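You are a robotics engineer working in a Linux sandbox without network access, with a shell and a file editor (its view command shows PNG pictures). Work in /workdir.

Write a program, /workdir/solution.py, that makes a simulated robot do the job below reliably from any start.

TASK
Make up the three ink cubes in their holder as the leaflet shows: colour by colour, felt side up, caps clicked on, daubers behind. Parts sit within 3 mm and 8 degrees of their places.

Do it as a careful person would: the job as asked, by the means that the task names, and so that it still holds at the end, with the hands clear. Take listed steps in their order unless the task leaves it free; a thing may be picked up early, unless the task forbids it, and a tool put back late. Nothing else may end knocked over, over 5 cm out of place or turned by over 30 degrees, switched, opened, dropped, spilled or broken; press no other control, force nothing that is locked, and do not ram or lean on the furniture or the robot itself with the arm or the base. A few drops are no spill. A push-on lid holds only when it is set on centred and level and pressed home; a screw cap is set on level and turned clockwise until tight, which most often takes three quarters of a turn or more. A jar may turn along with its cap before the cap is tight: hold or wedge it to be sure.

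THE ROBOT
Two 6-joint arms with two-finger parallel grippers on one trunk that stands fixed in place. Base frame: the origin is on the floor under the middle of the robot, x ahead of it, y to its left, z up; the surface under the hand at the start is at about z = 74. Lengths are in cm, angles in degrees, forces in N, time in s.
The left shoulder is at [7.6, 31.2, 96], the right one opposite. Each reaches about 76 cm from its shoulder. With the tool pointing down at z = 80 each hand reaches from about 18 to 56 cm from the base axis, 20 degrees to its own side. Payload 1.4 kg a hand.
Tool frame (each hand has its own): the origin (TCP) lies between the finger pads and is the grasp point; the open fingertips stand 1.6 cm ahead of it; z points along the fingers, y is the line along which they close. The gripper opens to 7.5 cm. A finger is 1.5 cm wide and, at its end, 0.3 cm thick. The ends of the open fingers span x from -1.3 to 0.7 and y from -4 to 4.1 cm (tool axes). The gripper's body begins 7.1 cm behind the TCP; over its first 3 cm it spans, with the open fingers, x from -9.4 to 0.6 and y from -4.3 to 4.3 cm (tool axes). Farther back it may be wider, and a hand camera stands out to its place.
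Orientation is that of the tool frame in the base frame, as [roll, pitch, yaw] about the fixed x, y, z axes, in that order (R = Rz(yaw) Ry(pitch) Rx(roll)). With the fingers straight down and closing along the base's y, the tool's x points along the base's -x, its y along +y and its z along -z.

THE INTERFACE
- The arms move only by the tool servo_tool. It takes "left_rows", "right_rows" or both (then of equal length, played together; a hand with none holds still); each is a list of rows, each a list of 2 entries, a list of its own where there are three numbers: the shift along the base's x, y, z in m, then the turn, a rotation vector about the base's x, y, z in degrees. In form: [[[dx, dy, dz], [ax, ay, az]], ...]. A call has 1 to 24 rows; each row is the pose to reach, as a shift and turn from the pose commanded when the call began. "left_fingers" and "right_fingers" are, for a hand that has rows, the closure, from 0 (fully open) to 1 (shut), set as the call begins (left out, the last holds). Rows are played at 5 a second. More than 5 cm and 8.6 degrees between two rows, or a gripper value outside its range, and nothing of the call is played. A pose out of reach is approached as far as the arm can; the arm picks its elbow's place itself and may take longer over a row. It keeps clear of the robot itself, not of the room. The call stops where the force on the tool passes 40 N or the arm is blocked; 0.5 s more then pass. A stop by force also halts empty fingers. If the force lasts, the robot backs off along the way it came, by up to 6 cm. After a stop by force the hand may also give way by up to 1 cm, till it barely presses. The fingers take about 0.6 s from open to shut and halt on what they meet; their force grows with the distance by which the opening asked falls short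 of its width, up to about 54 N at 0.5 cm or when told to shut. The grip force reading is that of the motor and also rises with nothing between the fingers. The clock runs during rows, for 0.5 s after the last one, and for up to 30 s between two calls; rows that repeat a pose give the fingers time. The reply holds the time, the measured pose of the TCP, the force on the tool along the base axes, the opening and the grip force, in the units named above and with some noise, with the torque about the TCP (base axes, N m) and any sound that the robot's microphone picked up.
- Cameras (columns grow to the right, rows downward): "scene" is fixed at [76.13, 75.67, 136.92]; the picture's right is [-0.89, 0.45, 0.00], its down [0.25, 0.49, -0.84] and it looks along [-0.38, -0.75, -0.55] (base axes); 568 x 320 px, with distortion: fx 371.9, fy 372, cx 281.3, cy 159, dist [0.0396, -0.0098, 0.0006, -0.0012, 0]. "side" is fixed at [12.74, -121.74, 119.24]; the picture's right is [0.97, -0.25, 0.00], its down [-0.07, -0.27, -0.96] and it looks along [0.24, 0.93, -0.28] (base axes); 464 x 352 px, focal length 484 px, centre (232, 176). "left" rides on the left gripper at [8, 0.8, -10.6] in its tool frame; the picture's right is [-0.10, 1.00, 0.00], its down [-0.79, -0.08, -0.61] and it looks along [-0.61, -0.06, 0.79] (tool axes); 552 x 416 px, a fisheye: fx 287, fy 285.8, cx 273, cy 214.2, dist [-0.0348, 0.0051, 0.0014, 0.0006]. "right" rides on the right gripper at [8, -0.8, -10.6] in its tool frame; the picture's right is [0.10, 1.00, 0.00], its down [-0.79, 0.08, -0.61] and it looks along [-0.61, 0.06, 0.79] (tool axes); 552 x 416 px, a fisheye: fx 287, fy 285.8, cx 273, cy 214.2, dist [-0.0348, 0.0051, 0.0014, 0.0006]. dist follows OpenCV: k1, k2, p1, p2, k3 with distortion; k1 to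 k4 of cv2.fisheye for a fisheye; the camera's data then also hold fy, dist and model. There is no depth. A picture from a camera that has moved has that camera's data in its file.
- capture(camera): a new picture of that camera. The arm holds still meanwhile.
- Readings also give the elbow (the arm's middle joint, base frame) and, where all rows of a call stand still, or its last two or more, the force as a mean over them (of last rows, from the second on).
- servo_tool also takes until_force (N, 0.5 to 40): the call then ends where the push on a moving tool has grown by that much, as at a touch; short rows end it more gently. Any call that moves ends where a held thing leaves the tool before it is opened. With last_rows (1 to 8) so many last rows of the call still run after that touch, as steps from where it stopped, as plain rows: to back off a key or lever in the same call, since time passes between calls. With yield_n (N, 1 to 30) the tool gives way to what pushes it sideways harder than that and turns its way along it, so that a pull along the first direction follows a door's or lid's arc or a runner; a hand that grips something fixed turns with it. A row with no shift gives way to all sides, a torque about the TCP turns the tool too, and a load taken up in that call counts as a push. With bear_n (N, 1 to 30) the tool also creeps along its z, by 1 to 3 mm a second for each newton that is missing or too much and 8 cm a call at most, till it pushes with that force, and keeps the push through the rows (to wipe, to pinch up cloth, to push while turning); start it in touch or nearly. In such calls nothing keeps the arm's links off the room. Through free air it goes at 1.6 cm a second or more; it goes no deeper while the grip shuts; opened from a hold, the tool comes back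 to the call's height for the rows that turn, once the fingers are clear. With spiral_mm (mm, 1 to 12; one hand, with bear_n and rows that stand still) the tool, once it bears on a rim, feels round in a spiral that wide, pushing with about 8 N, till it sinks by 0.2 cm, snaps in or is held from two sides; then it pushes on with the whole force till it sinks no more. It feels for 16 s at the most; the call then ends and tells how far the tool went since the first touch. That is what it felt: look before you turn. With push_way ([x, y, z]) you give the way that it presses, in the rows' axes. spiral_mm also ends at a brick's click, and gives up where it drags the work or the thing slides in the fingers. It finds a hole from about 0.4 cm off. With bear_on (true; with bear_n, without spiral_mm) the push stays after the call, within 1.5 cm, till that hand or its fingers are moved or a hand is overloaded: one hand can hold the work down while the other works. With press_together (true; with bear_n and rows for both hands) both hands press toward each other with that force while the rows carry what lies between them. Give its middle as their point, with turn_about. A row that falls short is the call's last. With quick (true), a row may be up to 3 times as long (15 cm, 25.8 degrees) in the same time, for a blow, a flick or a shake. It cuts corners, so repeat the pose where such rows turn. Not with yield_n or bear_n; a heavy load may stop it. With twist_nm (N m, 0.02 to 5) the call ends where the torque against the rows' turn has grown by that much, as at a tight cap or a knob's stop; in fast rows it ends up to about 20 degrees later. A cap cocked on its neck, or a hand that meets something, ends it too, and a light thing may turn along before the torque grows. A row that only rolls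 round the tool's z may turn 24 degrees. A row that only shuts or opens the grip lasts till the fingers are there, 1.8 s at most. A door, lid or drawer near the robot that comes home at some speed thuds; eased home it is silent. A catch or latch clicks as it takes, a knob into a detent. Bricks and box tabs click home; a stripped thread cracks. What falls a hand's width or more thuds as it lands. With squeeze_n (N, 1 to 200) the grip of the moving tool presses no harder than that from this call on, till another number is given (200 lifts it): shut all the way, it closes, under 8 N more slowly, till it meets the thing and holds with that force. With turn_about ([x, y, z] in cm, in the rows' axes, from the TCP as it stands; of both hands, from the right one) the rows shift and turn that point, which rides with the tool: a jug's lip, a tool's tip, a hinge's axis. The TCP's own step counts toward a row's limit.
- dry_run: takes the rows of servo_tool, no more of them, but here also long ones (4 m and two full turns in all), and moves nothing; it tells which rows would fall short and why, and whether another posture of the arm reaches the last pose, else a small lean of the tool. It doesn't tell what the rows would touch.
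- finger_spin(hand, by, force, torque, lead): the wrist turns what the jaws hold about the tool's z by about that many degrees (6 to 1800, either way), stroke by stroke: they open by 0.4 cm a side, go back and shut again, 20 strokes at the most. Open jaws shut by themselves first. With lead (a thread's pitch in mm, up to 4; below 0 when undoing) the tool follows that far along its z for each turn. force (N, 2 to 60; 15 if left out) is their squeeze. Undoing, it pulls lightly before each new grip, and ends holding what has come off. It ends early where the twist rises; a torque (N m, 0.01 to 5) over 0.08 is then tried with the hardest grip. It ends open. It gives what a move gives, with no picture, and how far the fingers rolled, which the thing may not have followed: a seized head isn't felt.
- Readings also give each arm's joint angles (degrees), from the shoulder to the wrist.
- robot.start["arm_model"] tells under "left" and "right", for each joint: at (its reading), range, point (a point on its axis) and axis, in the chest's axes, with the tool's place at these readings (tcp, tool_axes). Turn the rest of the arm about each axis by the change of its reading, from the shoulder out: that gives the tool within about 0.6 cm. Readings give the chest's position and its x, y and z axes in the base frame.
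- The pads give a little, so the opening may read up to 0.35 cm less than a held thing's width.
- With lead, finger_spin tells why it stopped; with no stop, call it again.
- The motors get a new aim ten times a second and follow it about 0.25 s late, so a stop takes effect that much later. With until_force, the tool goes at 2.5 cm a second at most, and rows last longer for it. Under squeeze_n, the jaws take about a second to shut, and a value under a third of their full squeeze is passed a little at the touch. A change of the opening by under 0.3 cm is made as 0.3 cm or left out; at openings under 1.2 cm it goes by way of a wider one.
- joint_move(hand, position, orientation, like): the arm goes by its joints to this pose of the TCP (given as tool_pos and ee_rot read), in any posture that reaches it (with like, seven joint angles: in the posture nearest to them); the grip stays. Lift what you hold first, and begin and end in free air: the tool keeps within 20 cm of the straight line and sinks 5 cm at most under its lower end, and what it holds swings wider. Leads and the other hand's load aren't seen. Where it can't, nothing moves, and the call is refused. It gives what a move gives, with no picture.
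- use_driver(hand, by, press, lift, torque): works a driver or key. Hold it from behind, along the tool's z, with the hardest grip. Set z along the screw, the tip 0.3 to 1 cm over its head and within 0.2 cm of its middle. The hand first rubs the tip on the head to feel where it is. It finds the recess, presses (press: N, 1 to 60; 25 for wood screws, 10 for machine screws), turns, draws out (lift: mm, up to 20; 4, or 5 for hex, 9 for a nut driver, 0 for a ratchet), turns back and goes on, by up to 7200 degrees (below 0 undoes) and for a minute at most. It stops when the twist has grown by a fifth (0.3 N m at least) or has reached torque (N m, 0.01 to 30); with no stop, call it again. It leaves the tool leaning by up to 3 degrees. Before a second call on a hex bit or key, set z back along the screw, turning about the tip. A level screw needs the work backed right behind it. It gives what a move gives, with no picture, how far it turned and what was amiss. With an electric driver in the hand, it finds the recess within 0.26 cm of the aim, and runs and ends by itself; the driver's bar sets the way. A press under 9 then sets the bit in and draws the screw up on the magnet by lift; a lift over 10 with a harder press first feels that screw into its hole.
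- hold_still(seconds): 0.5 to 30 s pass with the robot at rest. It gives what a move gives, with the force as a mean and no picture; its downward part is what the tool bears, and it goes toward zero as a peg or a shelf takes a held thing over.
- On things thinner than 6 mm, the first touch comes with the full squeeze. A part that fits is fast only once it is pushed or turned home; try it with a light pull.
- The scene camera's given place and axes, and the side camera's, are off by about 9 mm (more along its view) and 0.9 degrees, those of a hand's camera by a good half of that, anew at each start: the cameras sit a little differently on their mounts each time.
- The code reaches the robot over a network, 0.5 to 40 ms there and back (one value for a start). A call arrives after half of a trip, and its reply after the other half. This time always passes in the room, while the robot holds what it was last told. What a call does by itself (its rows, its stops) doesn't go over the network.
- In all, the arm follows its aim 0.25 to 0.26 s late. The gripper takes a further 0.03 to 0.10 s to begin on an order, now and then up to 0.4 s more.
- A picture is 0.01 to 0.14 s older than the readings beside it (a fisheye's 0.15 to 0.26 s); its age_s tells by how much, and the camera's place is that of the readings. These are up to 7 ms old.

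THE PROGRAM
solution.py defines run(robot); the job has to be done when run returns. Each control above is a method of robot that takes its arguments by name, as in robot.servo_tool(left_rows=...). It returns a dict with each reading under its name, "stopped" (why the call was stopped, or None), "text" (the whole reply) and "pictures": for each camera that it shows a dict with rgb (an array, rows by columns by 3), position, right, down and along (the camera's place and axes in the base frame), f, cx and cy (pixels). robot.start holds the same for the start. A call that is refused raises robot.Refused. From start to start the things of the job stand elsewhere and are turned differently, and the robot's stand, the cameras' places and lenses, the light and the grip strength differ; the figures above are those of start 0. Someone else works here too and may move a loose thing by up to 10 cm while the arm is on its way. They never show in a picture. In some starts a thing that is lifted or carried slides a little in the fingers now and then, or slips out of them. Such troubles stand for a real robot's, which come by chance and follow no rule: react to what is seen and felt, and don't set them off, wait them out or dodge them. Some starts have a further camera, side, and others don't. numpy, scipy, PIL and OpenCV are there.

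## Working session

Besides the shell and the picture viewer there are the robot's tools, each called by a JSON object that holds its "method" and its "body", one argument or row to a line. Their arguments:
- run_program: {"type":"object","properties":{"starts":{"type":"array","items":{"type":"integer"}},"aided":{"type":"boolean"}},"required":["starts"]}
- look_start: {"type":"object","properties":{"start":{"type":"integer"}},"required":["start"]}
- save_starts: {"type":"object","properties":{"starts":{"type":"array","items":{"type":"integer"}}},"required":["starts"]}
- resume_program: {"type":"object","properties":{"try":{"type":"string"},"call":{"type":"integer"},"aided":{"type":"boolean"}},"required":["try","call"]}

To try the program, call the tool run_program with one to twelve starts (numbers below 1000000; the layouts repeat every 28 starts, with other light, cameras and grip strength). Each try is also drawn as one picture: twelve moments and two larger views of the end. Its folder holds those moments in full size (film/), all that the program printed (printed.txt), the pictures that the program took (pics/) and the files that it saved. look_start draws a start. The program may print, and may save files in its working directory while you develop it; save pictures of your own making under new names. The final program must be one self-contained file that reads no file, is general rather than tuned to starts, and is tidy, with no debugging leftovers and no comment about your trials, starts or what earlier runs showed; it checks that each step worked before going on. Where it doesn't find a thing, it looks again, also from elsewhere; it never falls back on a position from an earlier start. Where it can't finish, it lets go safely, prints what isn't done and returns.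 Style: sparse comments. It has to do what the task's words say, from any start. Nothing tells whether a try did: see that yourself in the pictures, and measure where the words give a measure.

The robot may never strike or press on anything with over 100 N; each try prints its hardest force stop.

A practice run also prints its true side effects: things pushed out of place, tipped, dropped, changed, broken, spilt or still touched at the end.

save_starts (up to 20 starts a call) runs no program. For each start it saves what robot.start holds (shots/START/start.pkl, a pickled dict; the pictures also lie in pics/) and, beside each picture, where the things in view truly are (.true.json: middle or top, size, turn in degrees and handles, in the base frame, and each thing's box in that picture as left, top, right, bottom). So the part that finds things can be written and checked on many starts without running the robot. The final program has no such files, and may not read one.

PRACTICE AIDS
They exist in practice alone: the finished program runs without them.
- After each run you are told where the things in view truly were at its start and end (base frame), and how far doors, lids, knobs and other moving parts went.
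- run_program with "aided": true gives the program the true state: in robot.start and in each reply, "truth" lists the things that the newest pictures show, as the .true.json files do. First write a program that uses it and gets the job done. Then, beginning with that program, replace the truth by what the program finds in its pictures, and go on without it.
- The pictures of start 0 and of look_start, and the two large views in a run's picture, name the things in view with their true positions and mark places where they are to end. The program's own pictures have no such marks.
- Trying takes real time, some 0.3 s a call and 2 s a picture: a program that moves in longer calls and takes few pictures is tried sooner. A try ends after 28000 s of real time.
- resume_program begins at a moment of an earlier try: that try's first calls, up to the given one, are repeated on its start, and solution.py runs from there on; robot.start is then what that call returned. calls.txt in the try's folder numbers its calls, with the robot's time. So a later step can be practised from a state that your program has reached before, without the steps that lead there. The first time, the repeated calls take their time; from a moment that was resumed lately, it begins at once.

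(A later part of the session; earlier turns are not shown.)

View /workdir/tmp/a.png

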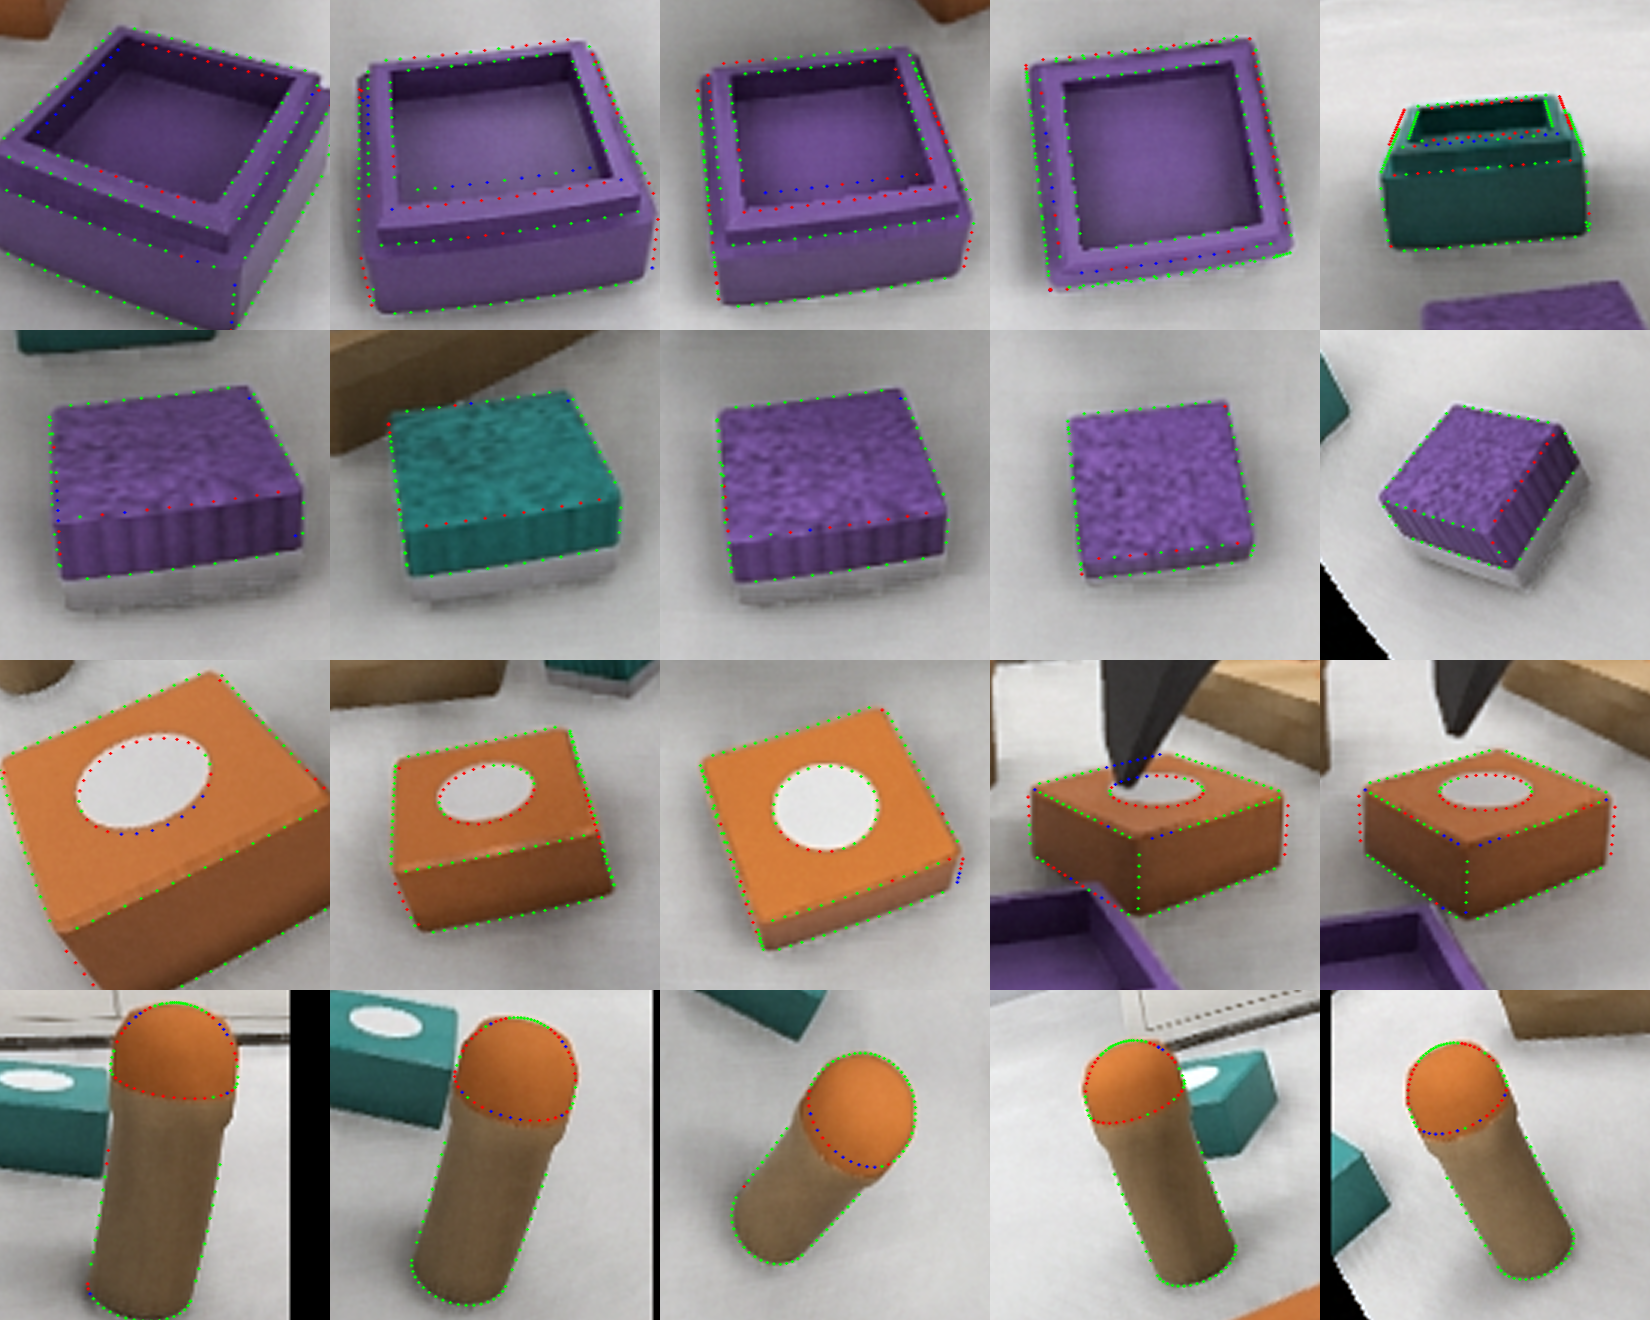

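```bash
cd /workdir && ls . src tmp runs && cat src/a_geom.py src/b_shapes.py src/c_view.py
```

```text
.:
pics
runs
shots
solution.py
src
start0
tmp

runs:
002_start1
004_start0
005_start0
006_start28
007_start0

src:
a_geom.py
b_shapes.py
c_view.py

tmp:
a.png
b.png
col.py
common.py
crops.py
dev.py
exp1.py
exp2.py
exp3.py
grid.py
hf.pkl
hfit.py
kin.py
kin2.py
lib0.py
m1.png
m2.png
mont.py
pf.pkl
scale.py
t1.py
"""Make up three ink cubes in their holder: bases, felts, caps, then daubers.

Lengths are in cm, angles in degrees, poses are 4 x 4 matrices in the base frame.
"""
import cv2
import numpy as np
from scipy import ndimage
from scipy.optimize import least_squares
from scipy.spatial.transform import Rotation

TABLE = 74.0
COLOURS = ('teal', 'purple', 'orange')
KINDS = ('base', 'felt', 'cap', 'dauber')
SIDE = {'left': 1, 'right': -1}
UP = np.array([0.0, 0.0, 1.0])


# ---------------------------------------------------------------- poses

def pose(position=(0, 0, 0), turn=(0, 0, 0)):
    T = np.eye(4)
    T[:3, :3] = cv2.Rodrigues(np.radians(np.asarray(turn, float)))[0]
    T[:3, 3] = position
    return T


def inv(T):
    return np.linalg.inv(T)


def apply(T, points):
    return np.asarray(points, float) @ T[:3, :3].T + T[:3, 3]


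def turn_of(T):
    return Rotation.from_matrix(T[:3, :3]).as_rotvec(degrees=True)


def twist(T):
    return np.r_[T[:3, 3], turn_of(T)]


def shifted(T, shift):
    return pose(shift) @ T


def upright(x, y, z, yaw):
    return pose((x, y, z), (0, 0, yaw))


def yaw_of(T):
    return np.degrees(np.arctan2(T[1, 0] - T[0, 1], T[0, 0] + T[1, 1]))


def tilt_of(T):
    return np.degrees(np.arccos(np.clip(T[2, 2], -1, 1)))


def wrap(angle, period=360):
    return (angle + period / 2) % period - period / 2


def unit(v):
    return v / (np.linalg.norm(v, axis=-1, keepdims=True) + 1e-12)


def hand_pose(position, yaw, pitch):
    """Tool pose with a level closing line; pitch leans the fingers away from the camera's side."""
    return upright(*position, yaw) @ pose(turn=(0, 180 - pitch, 0))


# ---------------------------------------------------------------- shapes

AXES = np.array([[1.0, 0, 0], [0, 1, 0], [-1, 0, 0], [0, -1, 0]])


def square_edges(half, z, margin=0.3, step=0.22):
    """Rows of point, direction and outward normal along a level square."""
    along = np.linspace(margin - half, half - margin, int(2 * (half - margin) / step) + 1)
    return np.array([np.r_[n * half + np.cross(UP, n) * t + UP * z, np.cross(UP, n), n]
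                     for n in AXES for t in along])


def corner_edges(half, low, high):
    return np.array([np.r_[(n + np.cross(UP, n)) * half + UP * z, UP, n]
                     for n in AXES for z in np.arange(low + 0.25, high - 0.2, 0.22)])


def circle_edges(radius, z, count=28):
    a = np.arange(count) * 2 * np.pi / count
    n = np.c_[np.cos(a), np.sin(a), 0 * a]
    return np.c_[n * radius + UP * z, np.cross(UP, n), n]


def corners(*levels):
    return np.array([(sx * h, sy * h, z) for h, z in levels for sx in (-1, 1) for sy in (-1, 1)])


def lathe(*levels):
    return np.vstack([circle_edges(r, z, 40)[:, :3] for r, z in levels])


def block(half, low, high):
    return np.array([[-half, -half, low], [half, half, high]])


class Shape:
    """A part with its origin in the middle of its underside."""

    def __init__(self, width, height, coloured, solids, edges=None, shaft=None):
        self.width, self.height = width, height
        self.coloured, self.solids, self.edges, self.shaft = coloured, solids, edges, shaft


def make_shapes(d):
    return {
        'base': Shape(4.0, 2.1, corners((d[0], d[1]), (d[2], d[3]), (d[4], d[5])), [block(2.0, 0, 1.6), block(1.8, 1.6, 2.1)],
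                      np.vstack([square_edges(d[0], d[1]), square_edges(d[2], d[3]), square_edges(d[4], d[5]),
                                 square_edges(d[6], d[5]), corner_edges(d[7], 0, 1.6)])),
        'felt': Shape(2.8, 1.5, corners((d[8], d[9]), (d[10], d[11])), [block(1.4, 0, 1.5)],
                      np.vstack([square_edges(d[8], d[9]), square_edges(d[10], d[11]), corner_edges(d[12], 0.6, 1.5)])),
        'cap': Shape(4.0, 1.6, corners((d[13], d[14]), (d[15], d[16])), [block(2.0, 0, 1.6)],
                     np.vstack([square_edges(d[13], d[14]), square_edges(d[15], d[16]), corner_edges(d[17], 0, 1.6),
                                circle_edges(d[18], d[19])])),
        'dauber': Shape(2.2, 4.8, lathe(*[(d[20] * np.cos(a), d[21] + d[22] * np.sin(a)) for a in np.linspace(0, 1.5, 11)]),
                        [block(1.0, 0, 4.6)], shaft=lathe((d[23], d[24]), (d[23], 3.4))),
    }


DIMS = np.array([2, 0, 2, 1.6, 1.8, 2.1, 1.45, 2, 1.4, .6, 1.4, 1.5, 1.4, 2, 0, 2, 1.6, 2, 1, 1.6, 1.1, 3.7, 1.05, 1.0, 0])
SHAPES = make_shapes(DIMS)

HOLDER_TOP = TABLE + 2.0
COLUMN = {'orange': 7.5, 'purple': 0.0, 'teal': -7.5}
DAUBER_ROW = 5.8
POCKETS = ((0.0, 2.05), (DAUBER_ROW, 1.05))
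FRAME = 0.5
PLATE = np.array([[-4.0, -12.4, -2.0], [8.3, 12.4, 0.0]])


def frame_edges():
    """Edges of the holder's painted frames, with their colours; normals point off the paint."""
    edges, colours = [], []
    for colour, y in COLUMN.items():
        for x, half in POCKETS:
            for rim in (square_edges(half, 0, step=0.35) * np.r_[np.ones(6), -np.ones(3)],
                        square_edges(half + FRAME, 0, margin=0.65, step=0.35)):
                edges.append(rim + np.r_[x, y, np.zeros(7)])
                colours += [COLOURS.index(colour)] * len(rim)
    return np.vstack(edges), np.array(colours)


FRAME_EDGES, FRAME_COLOURS = frame_edges()


def blocked(points, eye, box, grow):
    """Which of the points a box hides from the eye."""
    way = eye - points + 1e-9
    a, b = (box[0] - grow - points) / way, (box[1] + grow - points) / way
    enter, leave = np.minimum(a, b).max(1), np.maximum(a, b).min(1)
    return (leave > np.maximum(enter, 0)) & (enter < 1)


# ---------------------------------------------------------------- pictures

WOOD, WHITE, GRIPPER, NONE = 3, 4, 5, 6


class View:
    """A hand camera's picture, balanced on the table's white and sorted by colour."""

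    def __init__(self, picture, camera):
        self.camera = camera
        self.focal = np.array([picture['f'], picture['fy']])
        self.centre = np.array([picture['cx'], picture['cy']])
        self.dist = np.asarray(picture['dist'], float)
        rgb = picture['rgb'].astype(np.float32)
        self.size = np.array(rgb.shape[1::-1])
        x, y = np.meshgrid(np.arange(20, self.size[0] - 20, 5), np.arange(5, self.size[1], 5))
        spots = self.on_level(np.stack([x, y], -1), TABLE)
        tones = rgb[y, x][(abs(spots[..., 0] - 50) < 30) & (abs(spots[..., 1]) < 55)]
        tones = tones if len(tones) > 200 else rgb[y, x].reshape(-1, 3)
        tones = tones[tones.min(1) > 0.62 * tones.max(1)]
        rgb /= np.median(tones[tones.sum(1) >= np.percentile(tones.sum(1), 60)], 0)
        self.light = rgb ** 2.2
        hue, sat, value = cv2.split(cv2.cvtColor(cv2.GaussianBlur(rgb, (0, 0), 0.6), cv2.COLOR_RGB2HSV))
        chroma = sat * value
        label = np.full(hue.shape, NONE, np.uint8)
        label[(sat < 0.2) & (value > 0.5)] = WHITE
        label[(hue >= 28.5) & (hue < 48) & (sat > 0.22) & (chroma > 0.08)] = WOOD
        label[(hue > 158) & (hue < 200) & (sat > 0.3) & (chroma > 0.07)] = 0
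        label[(hue > 245) & (hue < 305) & (sat > 0.24) & (chroma > 0.07)] = 1
        label[(hue > 10) & (hue < 28.5) & (sat > 0.45) & (chroma > 0.15)] = 2
        dark = (label == NONE) & (value < 0.5) & (chroma < 0.1)
        dark = cv2.morphologyEx(dark.astype(np.uint8), cv2.MORPH_OPEN, np.ones((3, 3)))
        _, blobs, stats, _ = cv2.connectedComponentsWithStats(dark)
        large = stats[:, cv2.CC_STAT_AREA] > 1500
        large[0] = False
        label[large[blobs]] = GRIPPER
        self.label = label
        self.masked = cv2.dilate((label == GRIPPER).astype(np.uint8), np.ones((5, 5)))
        self.masked[[0, 1, 2, -3, -2, -1]] = self.masked[:, [0, 1, 2, -3, -2, -1]] = 1

    def project(self, points):
        """Pixels of points given in the camera's frame."""
        r = np.hypot(points[..., 0], points[..., 1]) + 1e-12
        angle = np.arctan2(r, points[..., 2])
        bent = angle * np.polyval(np.r_[self.dist[::-1], 1], angle ** 2)
        return points[..., :2] * (bent / r)[..., None] * self.focal + self.centre

    def pixels(self, points):
        return self.project(apply(inv(self.camera), points))

    def rays(self, pixels):
        flat = (np.asarray(pixels, float) - self.centre) / self.focal
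        bent = np.linalg.norm(flat, axis=-1) + 1e-12
        angle = bent
        for _ in range(5):
            angle = bent / np.polyval(np.r_[self.dist[::-1], 1], angle ** 2)
        return np.concatenate([flat * (np.sin(angle) / bent)[..., None], np.cos(angle)[..., None]], -1)

    def on_level(self, pixels, z):
        rays = self.rays(pixels) @ self.camera[:3, :3].T
        return self.camera[:3, 3] + rays * ((z - self.camera[2, 3]) / np.minimum(rays[..., 2], -1e-3))[..., None]

    def at(self, image, pixels):
        index = np.clip(np.rint(pixels).astype(int), 0, self.size - 1)
        return image[index[..., 1], index[..., 0]]

    def share(self, *labels):
        return cv2.GaussianBlur(np.isin(self.label, labels).astype(np.float32), (0, 0), 0.8)

    def normals(self, points, directions):
        """Pixels and picture normals of edge points given in the camera's frame."""
        pixels = self.project(points)
        along = unit(self.project(points + 0.01 * directions) - pixels)
        return pixels, along[:, ::-1] * (1, -1)

    def profiles(self, image, pixels, normals, span):
        """The image's slope across each edge, in half-pixel steps."""
        steps = np.arange(-span - 2.5, span + 2.6, 0.5)
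        lines = pixels[:, None] + steps[:, None] * normals[:, None]
        along = normals[:, None, ::-1] * (1, -1)
        values = np.mean([cv2.remap(image, (lines + k * along).astype(np.float32), None, cv2.INTER_CUBIC)
                          for k in (-1.5, -0.5, 0.5, 1.5)], 0)
        return steps[4:-4], values, 2 * ndimage.gaussian_filter1d(values, 1.3, axis=1, order=1)[:, 4:-4]

    def find_outline(self, share, pixels, normals, span):
        """Offsets at which a colour ends along the outward normals, and their weights."""
        steps, _, slope = self.profiles(share, pixels, normals, span)
        offsets, height = peaks(steps, -slope * (1 - 0.3 * abs(steps) / span))
        found = pixels + (offsets[:, None] + 1) * normals
        return offsets, ((height > 0.12) & (self.at(self.masked, found) == 0)).astype(float)

    def find_edges(self, pixels, normals, span):
        """Offsets of the sharpest change of any colour near the pixels, and their weights."""
        steps, values, slope = self.profiles(self.light, pixels, normals, span)
        offsets, height = peaks(steps, np.linalg.norm(slope, axis=2))
        contrast = height / (np.linalg.norm(values, axis=2).mean(1) + 0.03)
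        return offsets, np.clip((contrast - 0.04) / 0.2, 0, 1) * (self.at(self.masked, pixels) == 0)


def peaks(steps, curves):
    inner = curves[:, 1:-1]
    tops = np.where((inner >= curves[:, :-2]) & (inner >= curves[:, 2:]), inner, 0)
    rows, i = np.arange(len(curves)), tops.argmax(1) + 1
    a, b, c = curves[rows, i - 1], curves[rows, i], curves[rows, i + 1]
    return steps[i] + 0.5 * np.clip(0.5 * (c - a) / np.maximum(2 * b - a - c, 1e-9), -0.5, 0.5), tops.max(1)


def outline(view, T, cloud, step=0.22):
    """Points and directions round the silhouette of a convex cloud; picture normals then face out."""
    hull = cloud[cv2.convexHull(view.project(apply(T, cloud)).astype(np.float32), returnPoints=False)[:, 0]]
    rows = []
    for a, b in zip(hull, np.roll(hull, -1, 0)):
        count = max(int(np.linalg.norm(b - a) / step), 1)
        share = (np.arange(count) + 0.5) / count
        rows += [np.r_[a + s * (b - a), unit(b - a)] for s in (share[1:-1] if count > 3 else share)]
    return np.array(rows)


def visible_edges(view, T, shape):
    if shape.shaft is not None:
        shaft, dome = outline(view, T, shape.shaft), outline(view, T, shape.coloured)
        return np.vstack([shaft[shaft[:, 2] < 2.4], dome])
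    eye = inv(T)[:3, 3]
    hidden = np.any([blocked(shape.edges[:, :3], eye, box, -0.07) for box in shape.solids], 0)
    return shape.edges[~hidden]


def hidden_by(points, obstacles):
    """Which points (camera's frame) lie behind one of the (pose in that frame, shape) pairs."""
    hidden = np.zeros(len(points), bool)
    for T, shape in obstacles:
        back = inv(T)
        for box in shape.solids:
            hidden |= blocked(apply(back, points), back[:3, 3], box, 0.15)
    return hidden


class Fit:
    """A pose in the camera's frame, how many edge points were found for it, and how many were sought."""

    def __init__(self, T, found=0, sought=1, information=None):
        self.T, self.found, self.sought, self.information = T, found, sought, information
        self.share = found / max(sought, 1)


def fit_edges(view, prior, sigma, measure, spans, start=None):
    """Move a pose (camera's frame) onto the picture's edges; sigma is the prior's spread in its own axes."""
    fit = Fit(prior if start is None else start)
    stiffness = 1 / np.asarray(sigma, float)
    for span in spans:
        points, targets, normals, weights, sought = measure(fit.T, span)
        if (weights > 0).sum() < 6:
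            return Fit(fit.T)
        x = twist(inv(prior) @ fit.T)

        def misses(x):
            return ((view.project(apply(prior @ pose(x[:3], x[3:]), points)) - targets) * normals).sum(1)

        slopes = np.array([misses(x + 1e-3 * e) - misses(x) for e in np.eye(6)]).T * 1e3
        for softness in (span / 2, span / 3, span / 5, span / 5):
            r = misses(x)
            w = weights / (1 + (r / softness) ** 2) / (0.35 * span) ** 2
            information = slopes.T @ (slopes * w[:, None])
            x = x - np.linalg.solve(information + np.diag(stiffness ** 2), slopes.T @ (w * r) + stiffness ** 2 * x)
        found = ((abs(misses(x)) < 0.45 * span) & (weights > 0)).sum()
        fit = Fit(prior @ pose(x[:3], x[3:]), found, sought, information)
    return fit


def part_measure(view, kind, colour, obstacles=()):
    shape, label = SHAPES[kind], COLOURS.index(colour)
    round_ = shape.shaft is not None
    share = view.share(label)
    whole = view.share(label, WOOD) if round_ else None

    def measure(T, span):
        coarse = span > 1.5
        edges = outline(view, T, shape.coloured) if coarse else visible_edges(view, T, shape)
        count = len(edges)
        if coarse and round_:
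            shaft = outline(view, T, shape.shaft)
            edges = np.vstack([edges, shaft[shaft[:, 2] < 2.4]])
        points = apply(T, edges[:, :3])
        pixels, normals = view.normals(points, edges[:, 3:6] @ T[:3, :3].T)
        if coarse:
            offsets, weights = view.find_outline(share, pixels, normals, span)
            if len(edges) > count:
                offsets[count:], weights[count:] = view.find_outline(whole, pixels[count:], normals[count:], span)
        else:
            offsets, weights = view.find_edges(pixels, normals, span)
        seen = ~hidden_by(points, obstacles) & (view.at(view.masked, pixels) == 0)
        return edges[:, :3], pixels + offsets[:, None] * normals, normals, weights * seen, seen.sum()

    return measure


def holder_measure(view, obstacles=()):
    shares = [view.share(label) for label in range(3)]

    def measure(T, span):
        points = apply(T, FRAME_EDGES[:, :3])
        pixels, normals = view.normals(points, FRAME_EDGES[:, 3:6] @ T[:3, :3].T)
        width = ((view.project(points + FRAME * FRAME_EDGES[:, 6:] @ T[:3, :3].T) - pixels) * normals).sum(1)
        normals = normals * np.sign(width)[:, None]
        offsets, weights = np.zeros((2, len(points)))
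        for label, share in enumerate(shares):
            own = FRAME_COLOURS == label
            if span > 1.5:
                offsets[own], weights[own] = view.find_outline(share, pixels[own], normals[own], span)
            else:
                offsets[own], weights[own] = view.find_edges(pixels[own], normals[own], span)
        seen = ~hidden_by(points, obstacles) & (view.at(view.masked, pixels) == 0)
        seen &= abs(width) > (1.5 if span > 1.5 else 2.8)
        return FRAME_EDGES[:, :3], pixels + offsets[:, None] * normals, normals, weights * seen, seen.sum()

    return measure
```

```bash
cd /workdir && cat tmp/dev.py tmp/lib0.py tmp/t1.py tmp/kin.py tmp/kin2.py
```

```text
import glob,sys,pickle,json
_src=''.join(open(f).read() for f in sorted(glob.glob('/workdir/src/[a-z]_*.py')))
exec(compile(_src,'sol','exec'))
np.set_printoptions(precision=2,suppress=True,linewidth=170)
from common import load,truth
def campose(p):
    T=np.eye(4); u,_,v=np.linalg.svd(np.array([p['right'],p['down'],p['along']]).T); T[:3,:3]=u@v; T[:3,3]=p['position']; return T
def tkey(n):
    w=n.split(); return (w[0],{'base':'base','insert':'felt','cap':'cap','dauber':'dauber'}.get(w[-1]))
def tpose(t): return upright(t['centre'][0],t['centre'][1],t['foot_top_z'][0],t['yaw'])
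def showlab(v):
    return np.array([[0,160,160],[160,60,200],[255,110,0],[150,120,60],[255,255,255],[40,40,40],[128,128,128]],np.uint8)[v.label]
def disp(v): return (np.clip(v.light**(1/2.2)*.85,0,1)*255).astype(np.uint8)
def crop_fit(v,T,measure,half=60,z=3,span=1.5,centre=(0,0,1)):
    pts,tg,n,w,_=measure(T,span); px=v.project(apply(T,pts)); c=np.rint(v.project(apply(T,[centre]))[0])
    M=np.array([[-z,0,(c[0]+half)*z],[0,-z,(c[1]+half)*z]],float); im=cv2.warpAffine(disp(v),M,(2*half*z,2*half*z),flags=cv2.INTER_CUBIC)
    for p,t,ww in zip(px,tg,w):
        cv2.circle(im,tuple(np.rint((M[:,:2]@p+M[:,2])*16).astype(int)),16,(0,255,0) if ww>0 and np.linalg.norm(p-t)<.45*span else (255,0,0) if ww>0 else (0,0,255),-1,cv2.LINE_AA,4)
    return im
def tile(ims,cols,out):
    H=max(i.shape[0] for i in ims); W=max(i.shape[1] for i in ims); ims=[cv2.copyMakeBorder(i,0,H-i.shape[0],0,W-i.shape[1],0) for i in ims]
    while len(ims)%cols: ims.append(ims[0]*0)
    cv2.imwrite(out,np.vstack([np.hstack(ims[i:i+cols]) for i in range(0,len(ims),cols)])[:,:,::-1])
import numpy as np, pickle
from scipy.spatial.transform import Rotation as Rot
np.set_printoptions(precision=2,suppress=True,linewidth=170)
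SIDE={'left':1,'right':-1}
DOWN = np.diag([-1., 1., -1.])
def Rz(a): return Rot.from_euler('z', a, degrees=True).as_matrix()
def Ry(a): return Rot.from_euler('y', a, degrees=True).as_matrix()
def Rof(e): return Rot.from_euler('xyz', e, degrees=True).as_matrix()
def pose(yaw=0, pitch=0): return Rz(yaw) @ Ry(-pitch) @ DOWN
def ik(h,p,R):
    s=SIDE[h]; W=np.asarray(p)+R@[-4.4,0,-16.63]-[6,30*s,96]
    az=np.arctan2(W[1],W[0]); rad=np.array([np.cos(az),np.sin(az),0]); tan=np.array([-rad[1],rad[0],0])
    z=R[:,2]; e3=np.arctan2(z[2],z@rad); q6=np.arccos(-s*(z@tan))
    d=np.cos(e3)*rad+np.sin(e3)*np.array([0,0,1.]); n=np.cross(tan,d)
    q7=np.arctan2(-R[:,0]@np.cross(n,z),R[:,0]@n)
    u=W@rad-2-7.4*np.cos(e3); v=W[2]-7.4*np.sin(e3); L=np.hypot(u,v)
    c=(L*L-26.4**2-25.22**2)/(2*26.4*25.22)
    if abs(c)>1.02: return None
    c=min(c,1)
    b=np.arccos(c); e1=np.arctan2(v,u)+np.arctan2(25.22*np.sin(b),26.4+25.22*np.cos(b))
    q2=90-np.degrees(e1); q4=13.76+np.degrees(b); q5=90-q2-q4-np.degrees(e3)
    return np.array([-s*np.degrees(az),q2,q4,q5,np.degrees(q6),-s*np.degrees(q7)])
class Rec:
    def __init__(s,robot):
        s.robot=robot; s.r=robot.start; s.log=[]; s.n=0
        s.cmd={h:[np.array(s.r[h+'_tool_pos']),Rof(s.r[h+'_ee_rot'])] for h in SIDE}
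    def rows(s,h,rows,**k):
        r=s.robot.servo_tool(**{h+'_rows':[[list(map(float,np.array(a)/100)),list(map(float,b))] for a,b in rows]},**k); s.r=r
        s.cmd[h]=[s.cmd[h][0]+rows[-1][0],Rot.from_rotvec(rows[-1][1],degrees=True).as_matrix()@s.cmd[h][1]]
        s.log.append(('move',h,s.cmd[h],{k:v for k,v in r.items() if k!='pictures'}))
        ex=[l for l in r['text'].split('\n') if not l.startswith(('t:','left_','right_','chest','left joints','right joints'))]
        if ex or r['stopped']: print('  !!',r['stopped'],ex)
        return r
    def move(s,h,p,R,hold=2,v=3,**k):
        p=np.array(p,float); d=p-s.cmd[h][0]; rv=Rot.from_matrix(R@s.cmd[h][1].T).as_rotvec(degrees=True)
        n=int(max(np.linalg.norm(d)/v,np.linalg.norm(rv)/7.5))+1
        if n>22:
            s.move(h,s.cmd[h][0]+d/2,Rot.from_rotvec(rv/2,degrees=True).as_matrix()@s.cmd[h][1],hold=0,v=v,**k)
            return s.move(h,p,R,hold=hold,v=v,**k)
        rows=[[d*(i+1)/n,rv*(i+1)/n] for i in range(n)]
        return s.rows(h,rows+rows[-1:]*hold,**k)
    def show(s,h,tag=''):
        r=s.r; p=np.array(r[h+'_tool_pos']); R=Rof(r[h+'_ee_rot'])
        print(tag,h,p,'err',p-s.cmd[h][0],Rot.from_matrix(R@s.cmd[h][1].T).as_rotvec(degrees=True),'F',r.get(h+'_mean force',r[h+'_contact_force']),'w',r[h+'_width'])
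    def cap(s,c,tag=''):
        r=s.robot.capture(camera=c)
        s.log.append(('cap',c,r['pictures'][c],{k:v for k,v in s.r.items() if k!='pictures'},r.get('truth'),tag))
    def save(s): pickle.dump(s.log,open('log.pkl','wb'))
from dev import *
import dev
F=[]
for run,s in (('006_start28',28),('005_start0',0),('004_start0',0)):
  L=pickle.load(open(f'../runs/{run}/log.pkl','rb')); th=truth(s)
  pics=[l[1]['pictures'][l[0]] for l in L] if run[:3]=='004' else [l[2] for l in L if l[0]=='cap']
  for p in pics:
    if p.get('model')!='fisheye': continue
    v=View(p,campose(p))
    for n,t in th.items():
        c,k=tkey(n)
        if not k: continue
        T=inv(v.camera)@tpose(t); px=v.project(T[:3,3]); D=np.linalg.norm(T[:3,3])
        if D>21 or T[2,3]<0 or (px<30).any() or (px>v.size-30).any(): continue
        m=part_measure(v,k,c)
        f=fit_edges(v,T,[1,1,1,2,2,2],m,(20,14,10,6,4,2.5,1.5,1.5,1.5))
        tot=len(visible_edges(v,f.T,SHAPES[k]))
        if f.sought>.9*tot and f.share>.6: F.append([v,k,c,f,T,D,s])
print([(k,sum(f[1]==k for f in F)) for k in KINDS])
pickle.dump([(f[0].__dict__,f[1],f[2],f[3].T,f[4],f[5],f[6]) for f in F],open('pf.pkl','wb'))
ims=[]
for k in KINDS:
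    G=sorted([f for f in F if f[1]==k],key=lambda f:f[5])[:5]
    for v,k,c,f,T,D,s in G: ims.append(crop_fit(v,f.T,part_measure(v,k,c),55,3,centre=(0,0,SHAPES[k].height/2))); print(k,c,'%.1f'%D,f.found,f.sought,twist(inv(T)@f.T))
tile(ims,5,'a.png')
from common import *
from lib0 import ik,SIDE,Rof
from scipy.optimize import least_squares
def fk(h,q):
    s=SIDE[h]; q=np.radians(q); az=-s*q[0]; rad=np.array([np.cos(az),np.sin(az),0]); tan=np.array([-rad[1],rad[0],0]); Z=np.array([0,0,1.])
    d=lambda e: np.cos(e)*rad+np.sin(e)*Z
    e1=np.pi/2-q[1]; e2=e1+np.radians(13.76)-q[2]; e3=e1-q[2]-q[3]
    S=np.array([6,30*s,96])+2*rad; E=S+26.4*d(e1); J=E+25.22*d(e2); W=J+7.4*d(e3)
    z=d(e3)*np.sin(q[4])-s*tan*np.cos(q[4]); n=np.cross(tan,d(e3)); a=-s*q[5]
    x=n*np.cos(a)-np.cross(n,z)*np.sin(a); R=np.array([x,np.cross(z,x),z]).T
    return W-R@[-4.4,0,-16.63],R,(S,E,J,W,rad)
def mount(h):
    s=SIDE[h]; return np.array([8,.8*s,-10.6])
if __name__=='__main__':
  H=pickle.load(open('hf.pkl','rb'))
  for l in H[:2]+H[-2:]:
    h=l[0]; R=Rof(l[5][h+'_ee_rot']); p=np.array(l[5][h+'_tool_pos']); print(h,(l[1]-p)@R,(R.T@l[2]).T.round(4).tolist(), fk(h,ik(h,p,R))[0]-p, abs(fk(h,ik(h,p,R))[1]-R).max())
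  Mn={h:Rot.from_matrix([Rof(l[5][h+'_ee_rot']).T@l[2] for l in H if l[0]==h]).mean().as_matrix() for h in SIDE}
  Pn={h:np.mean([(l[1]-l[5][h+'_tool_pos'])@Rof(l[5][h+'_ee_rot']) for l in H if l[0]==h],0) for h in SIDE}
  print({h:(Mn[h].T.round(4).tolist(),Pn[h].round(3).tolist()) for h in SIDE})
  Q=[ik(l[0],l[1]-l[2]@Mn[l[0]].T@Pn[l[0]],l[2]@Mn[l[0]].T) for l in H]
  for name,use in (('mount',[0,1,0]),('off',[1,1,0]),('off+sag',[1,1,1])):
    def res(x,pr=True):
        o=[]
        for l,q in zip(H,Q):
            h=l[0]; y=x[5:20] if h=='left' else x[20:35]
            p,R,(S,E,J,W,rad)=fk(h,q); c=p+R@[-4,0,-12]
            tq=np.array([0,((E-S)*.7+(J-S)*.9+(c-S))@rad/100,((J-E)*.9+(c-E))@rad/60,(c-J)@rad/20,0,0])
            qq=q+use[0]*y[:6]+use[2]*tq*np.r_[0,y[12:15],0,0]
            p,R,_=fk(h,qq); cp=p+R@(Pn[h]+y[6:9]); cR=R@Mn[h]@Rot.from_rotvec(y[9:12],degrees=True).as_matrix()
            o+=list((cp+cR@l[4]*(1+x[4])-x[:3])/.1)+list(Rot.from_matrix(cR@l[3]@Rot.from_euler('z',-x[3],degrees=True).as_matrix()).as_rotvec(degrees=True)/.2)
        if not pr: return np.array(o).reshape(-1,6)*[.1,.1,.1,.2,.2,.2]
        for y in (x[5:20],x[20:35]): o+=list(y[:6]/2)+list(y[6:9]/.3)+list(y[9:12]/.4)+list(y[12:]/2)
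        return np.array(o)
    s=least_squares(res,np.r_[46.5,-5.5,75.5,1,0,np.zeros(30)]); r=res(s.x,False)
    print(name,s.x[:4],s.x[4].round(4),'\n',s.x[5:20],'\n',s.x[20:],'\n rms',r.std(0))
  print(r)
from kin import *
H=pickle.load(open('hf.pkl','rb')); L=pickle.load(open('../runs/005_start0/log.pkl','rb'))
Mn={h:Rot.from_matrix([Rof(l[5][h+'_ee_rot']).T@l[2] for l in H if l[0]==h]).mean().as_matrix() for h in SIDE}
Pn={h:mount(h) for h in SIDE}
J6=[0,1,3,4,5,6]
moves=[l for l in L if l[0]=='move']; ts=[m[3]['t'] for m in moves]
def direction(l):
    i=ts.index(l[5]['t']); h=l[0]; q=np.array(moves[i][3][h+'_joint angles'])[J6]; q0=np.array(moves[i-1][3][h+'_joint angles'])[J6]
    return np.clip((q-q0)/1.,-1,1)
D=[direction(l) for l in H]
for src in ('cam','tool'):
  if src=='cam': Q=[ik(l[0],l[1]-l[2]@Mn[l[0]].T@Pn[l[0]],l[2]@Mn[l[0]].T) for l in H]
  else: Q=[ik(l[0],np.array(l[5][l[0]+'_tool_pos']),l[2]@Mn[l[0]].T) for l in H]
  for name,use in (('off',[1,0,0,0]),('off+sag',[1,1,0,0]),('off+sag+bl',[1,1,1,0]),('off+sag+bl+base',[1,1,1,1])):
    def res(x,pr=True):
        o=[]
        for l,q,dd in zip(H,Q,D):
            h=l[0]; y=x[4:31] if h=='left' else x[31:]
            p,R,(S,E,J,W,rad)=fk(h,q); c=p+R@[-4,0,-12]; tan=np.array([-rad[1],rad[0],0])
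            tq=np.array([0,((E-S)*.7+(J-S)*.9+(c-S))@rad/100,((J-E)*.9+(c-E))@rad/60,(c-J)@rad/20,0,0])
            qq=q+use[0]*y[:6]+use[1]*tq*np.r_[0,y[12:15],0,0]+use[2]*dd*y[15:21]
            p,R,_=fk(h,qq); cp=p+R@(Pn[h]+y[6:9]); cR=R@Mn[h]@Rot.from_rotvec(y[9:12],degrees=True).as_matrix()
            B=Rot.from_rotvec(use[3]*y[21:24],degrees=True).as_matrix(); b=np.array([6,30*SIDE[h],92]); cp=b+B@(cp-b)+use[3]*y[24:27]; cR=B@cR
            o+=list((cp+cR@l[4]*.9365-[x[0],x[1],76+x[2]*.0])/.07)+list(Rot.from_matrix(cR@l[3]@Rot.from_euler('z',-x[3],degrees=True).as_matrix()).as_rotvec(degrees=True)/.1)
        if not pr: return np.array(o).reshape(-1,6)*[.07,.07,.07,.1,.1,.1]
        for y in (x[4:31],x[31:]): o+=list(y[:6]/2)+list(y[6:9]/.3)+list(y[9:12]/.4)+list(y[12:15]/2)+list(y[15:21]/.5)+list(y[21:]/.3)
        return np.array(o+[x[2]])
    s=least_squares(res,np.r_[46.5,-5.5,0,1,np.zeros(54)]); r=res(s.x,False)
    print(src,name,s.x[:4],'rms',r.std(0))
    if src=='cam' and use[1]: print('  ',s.x[4:31],'\n  ',s.x[31:])
```

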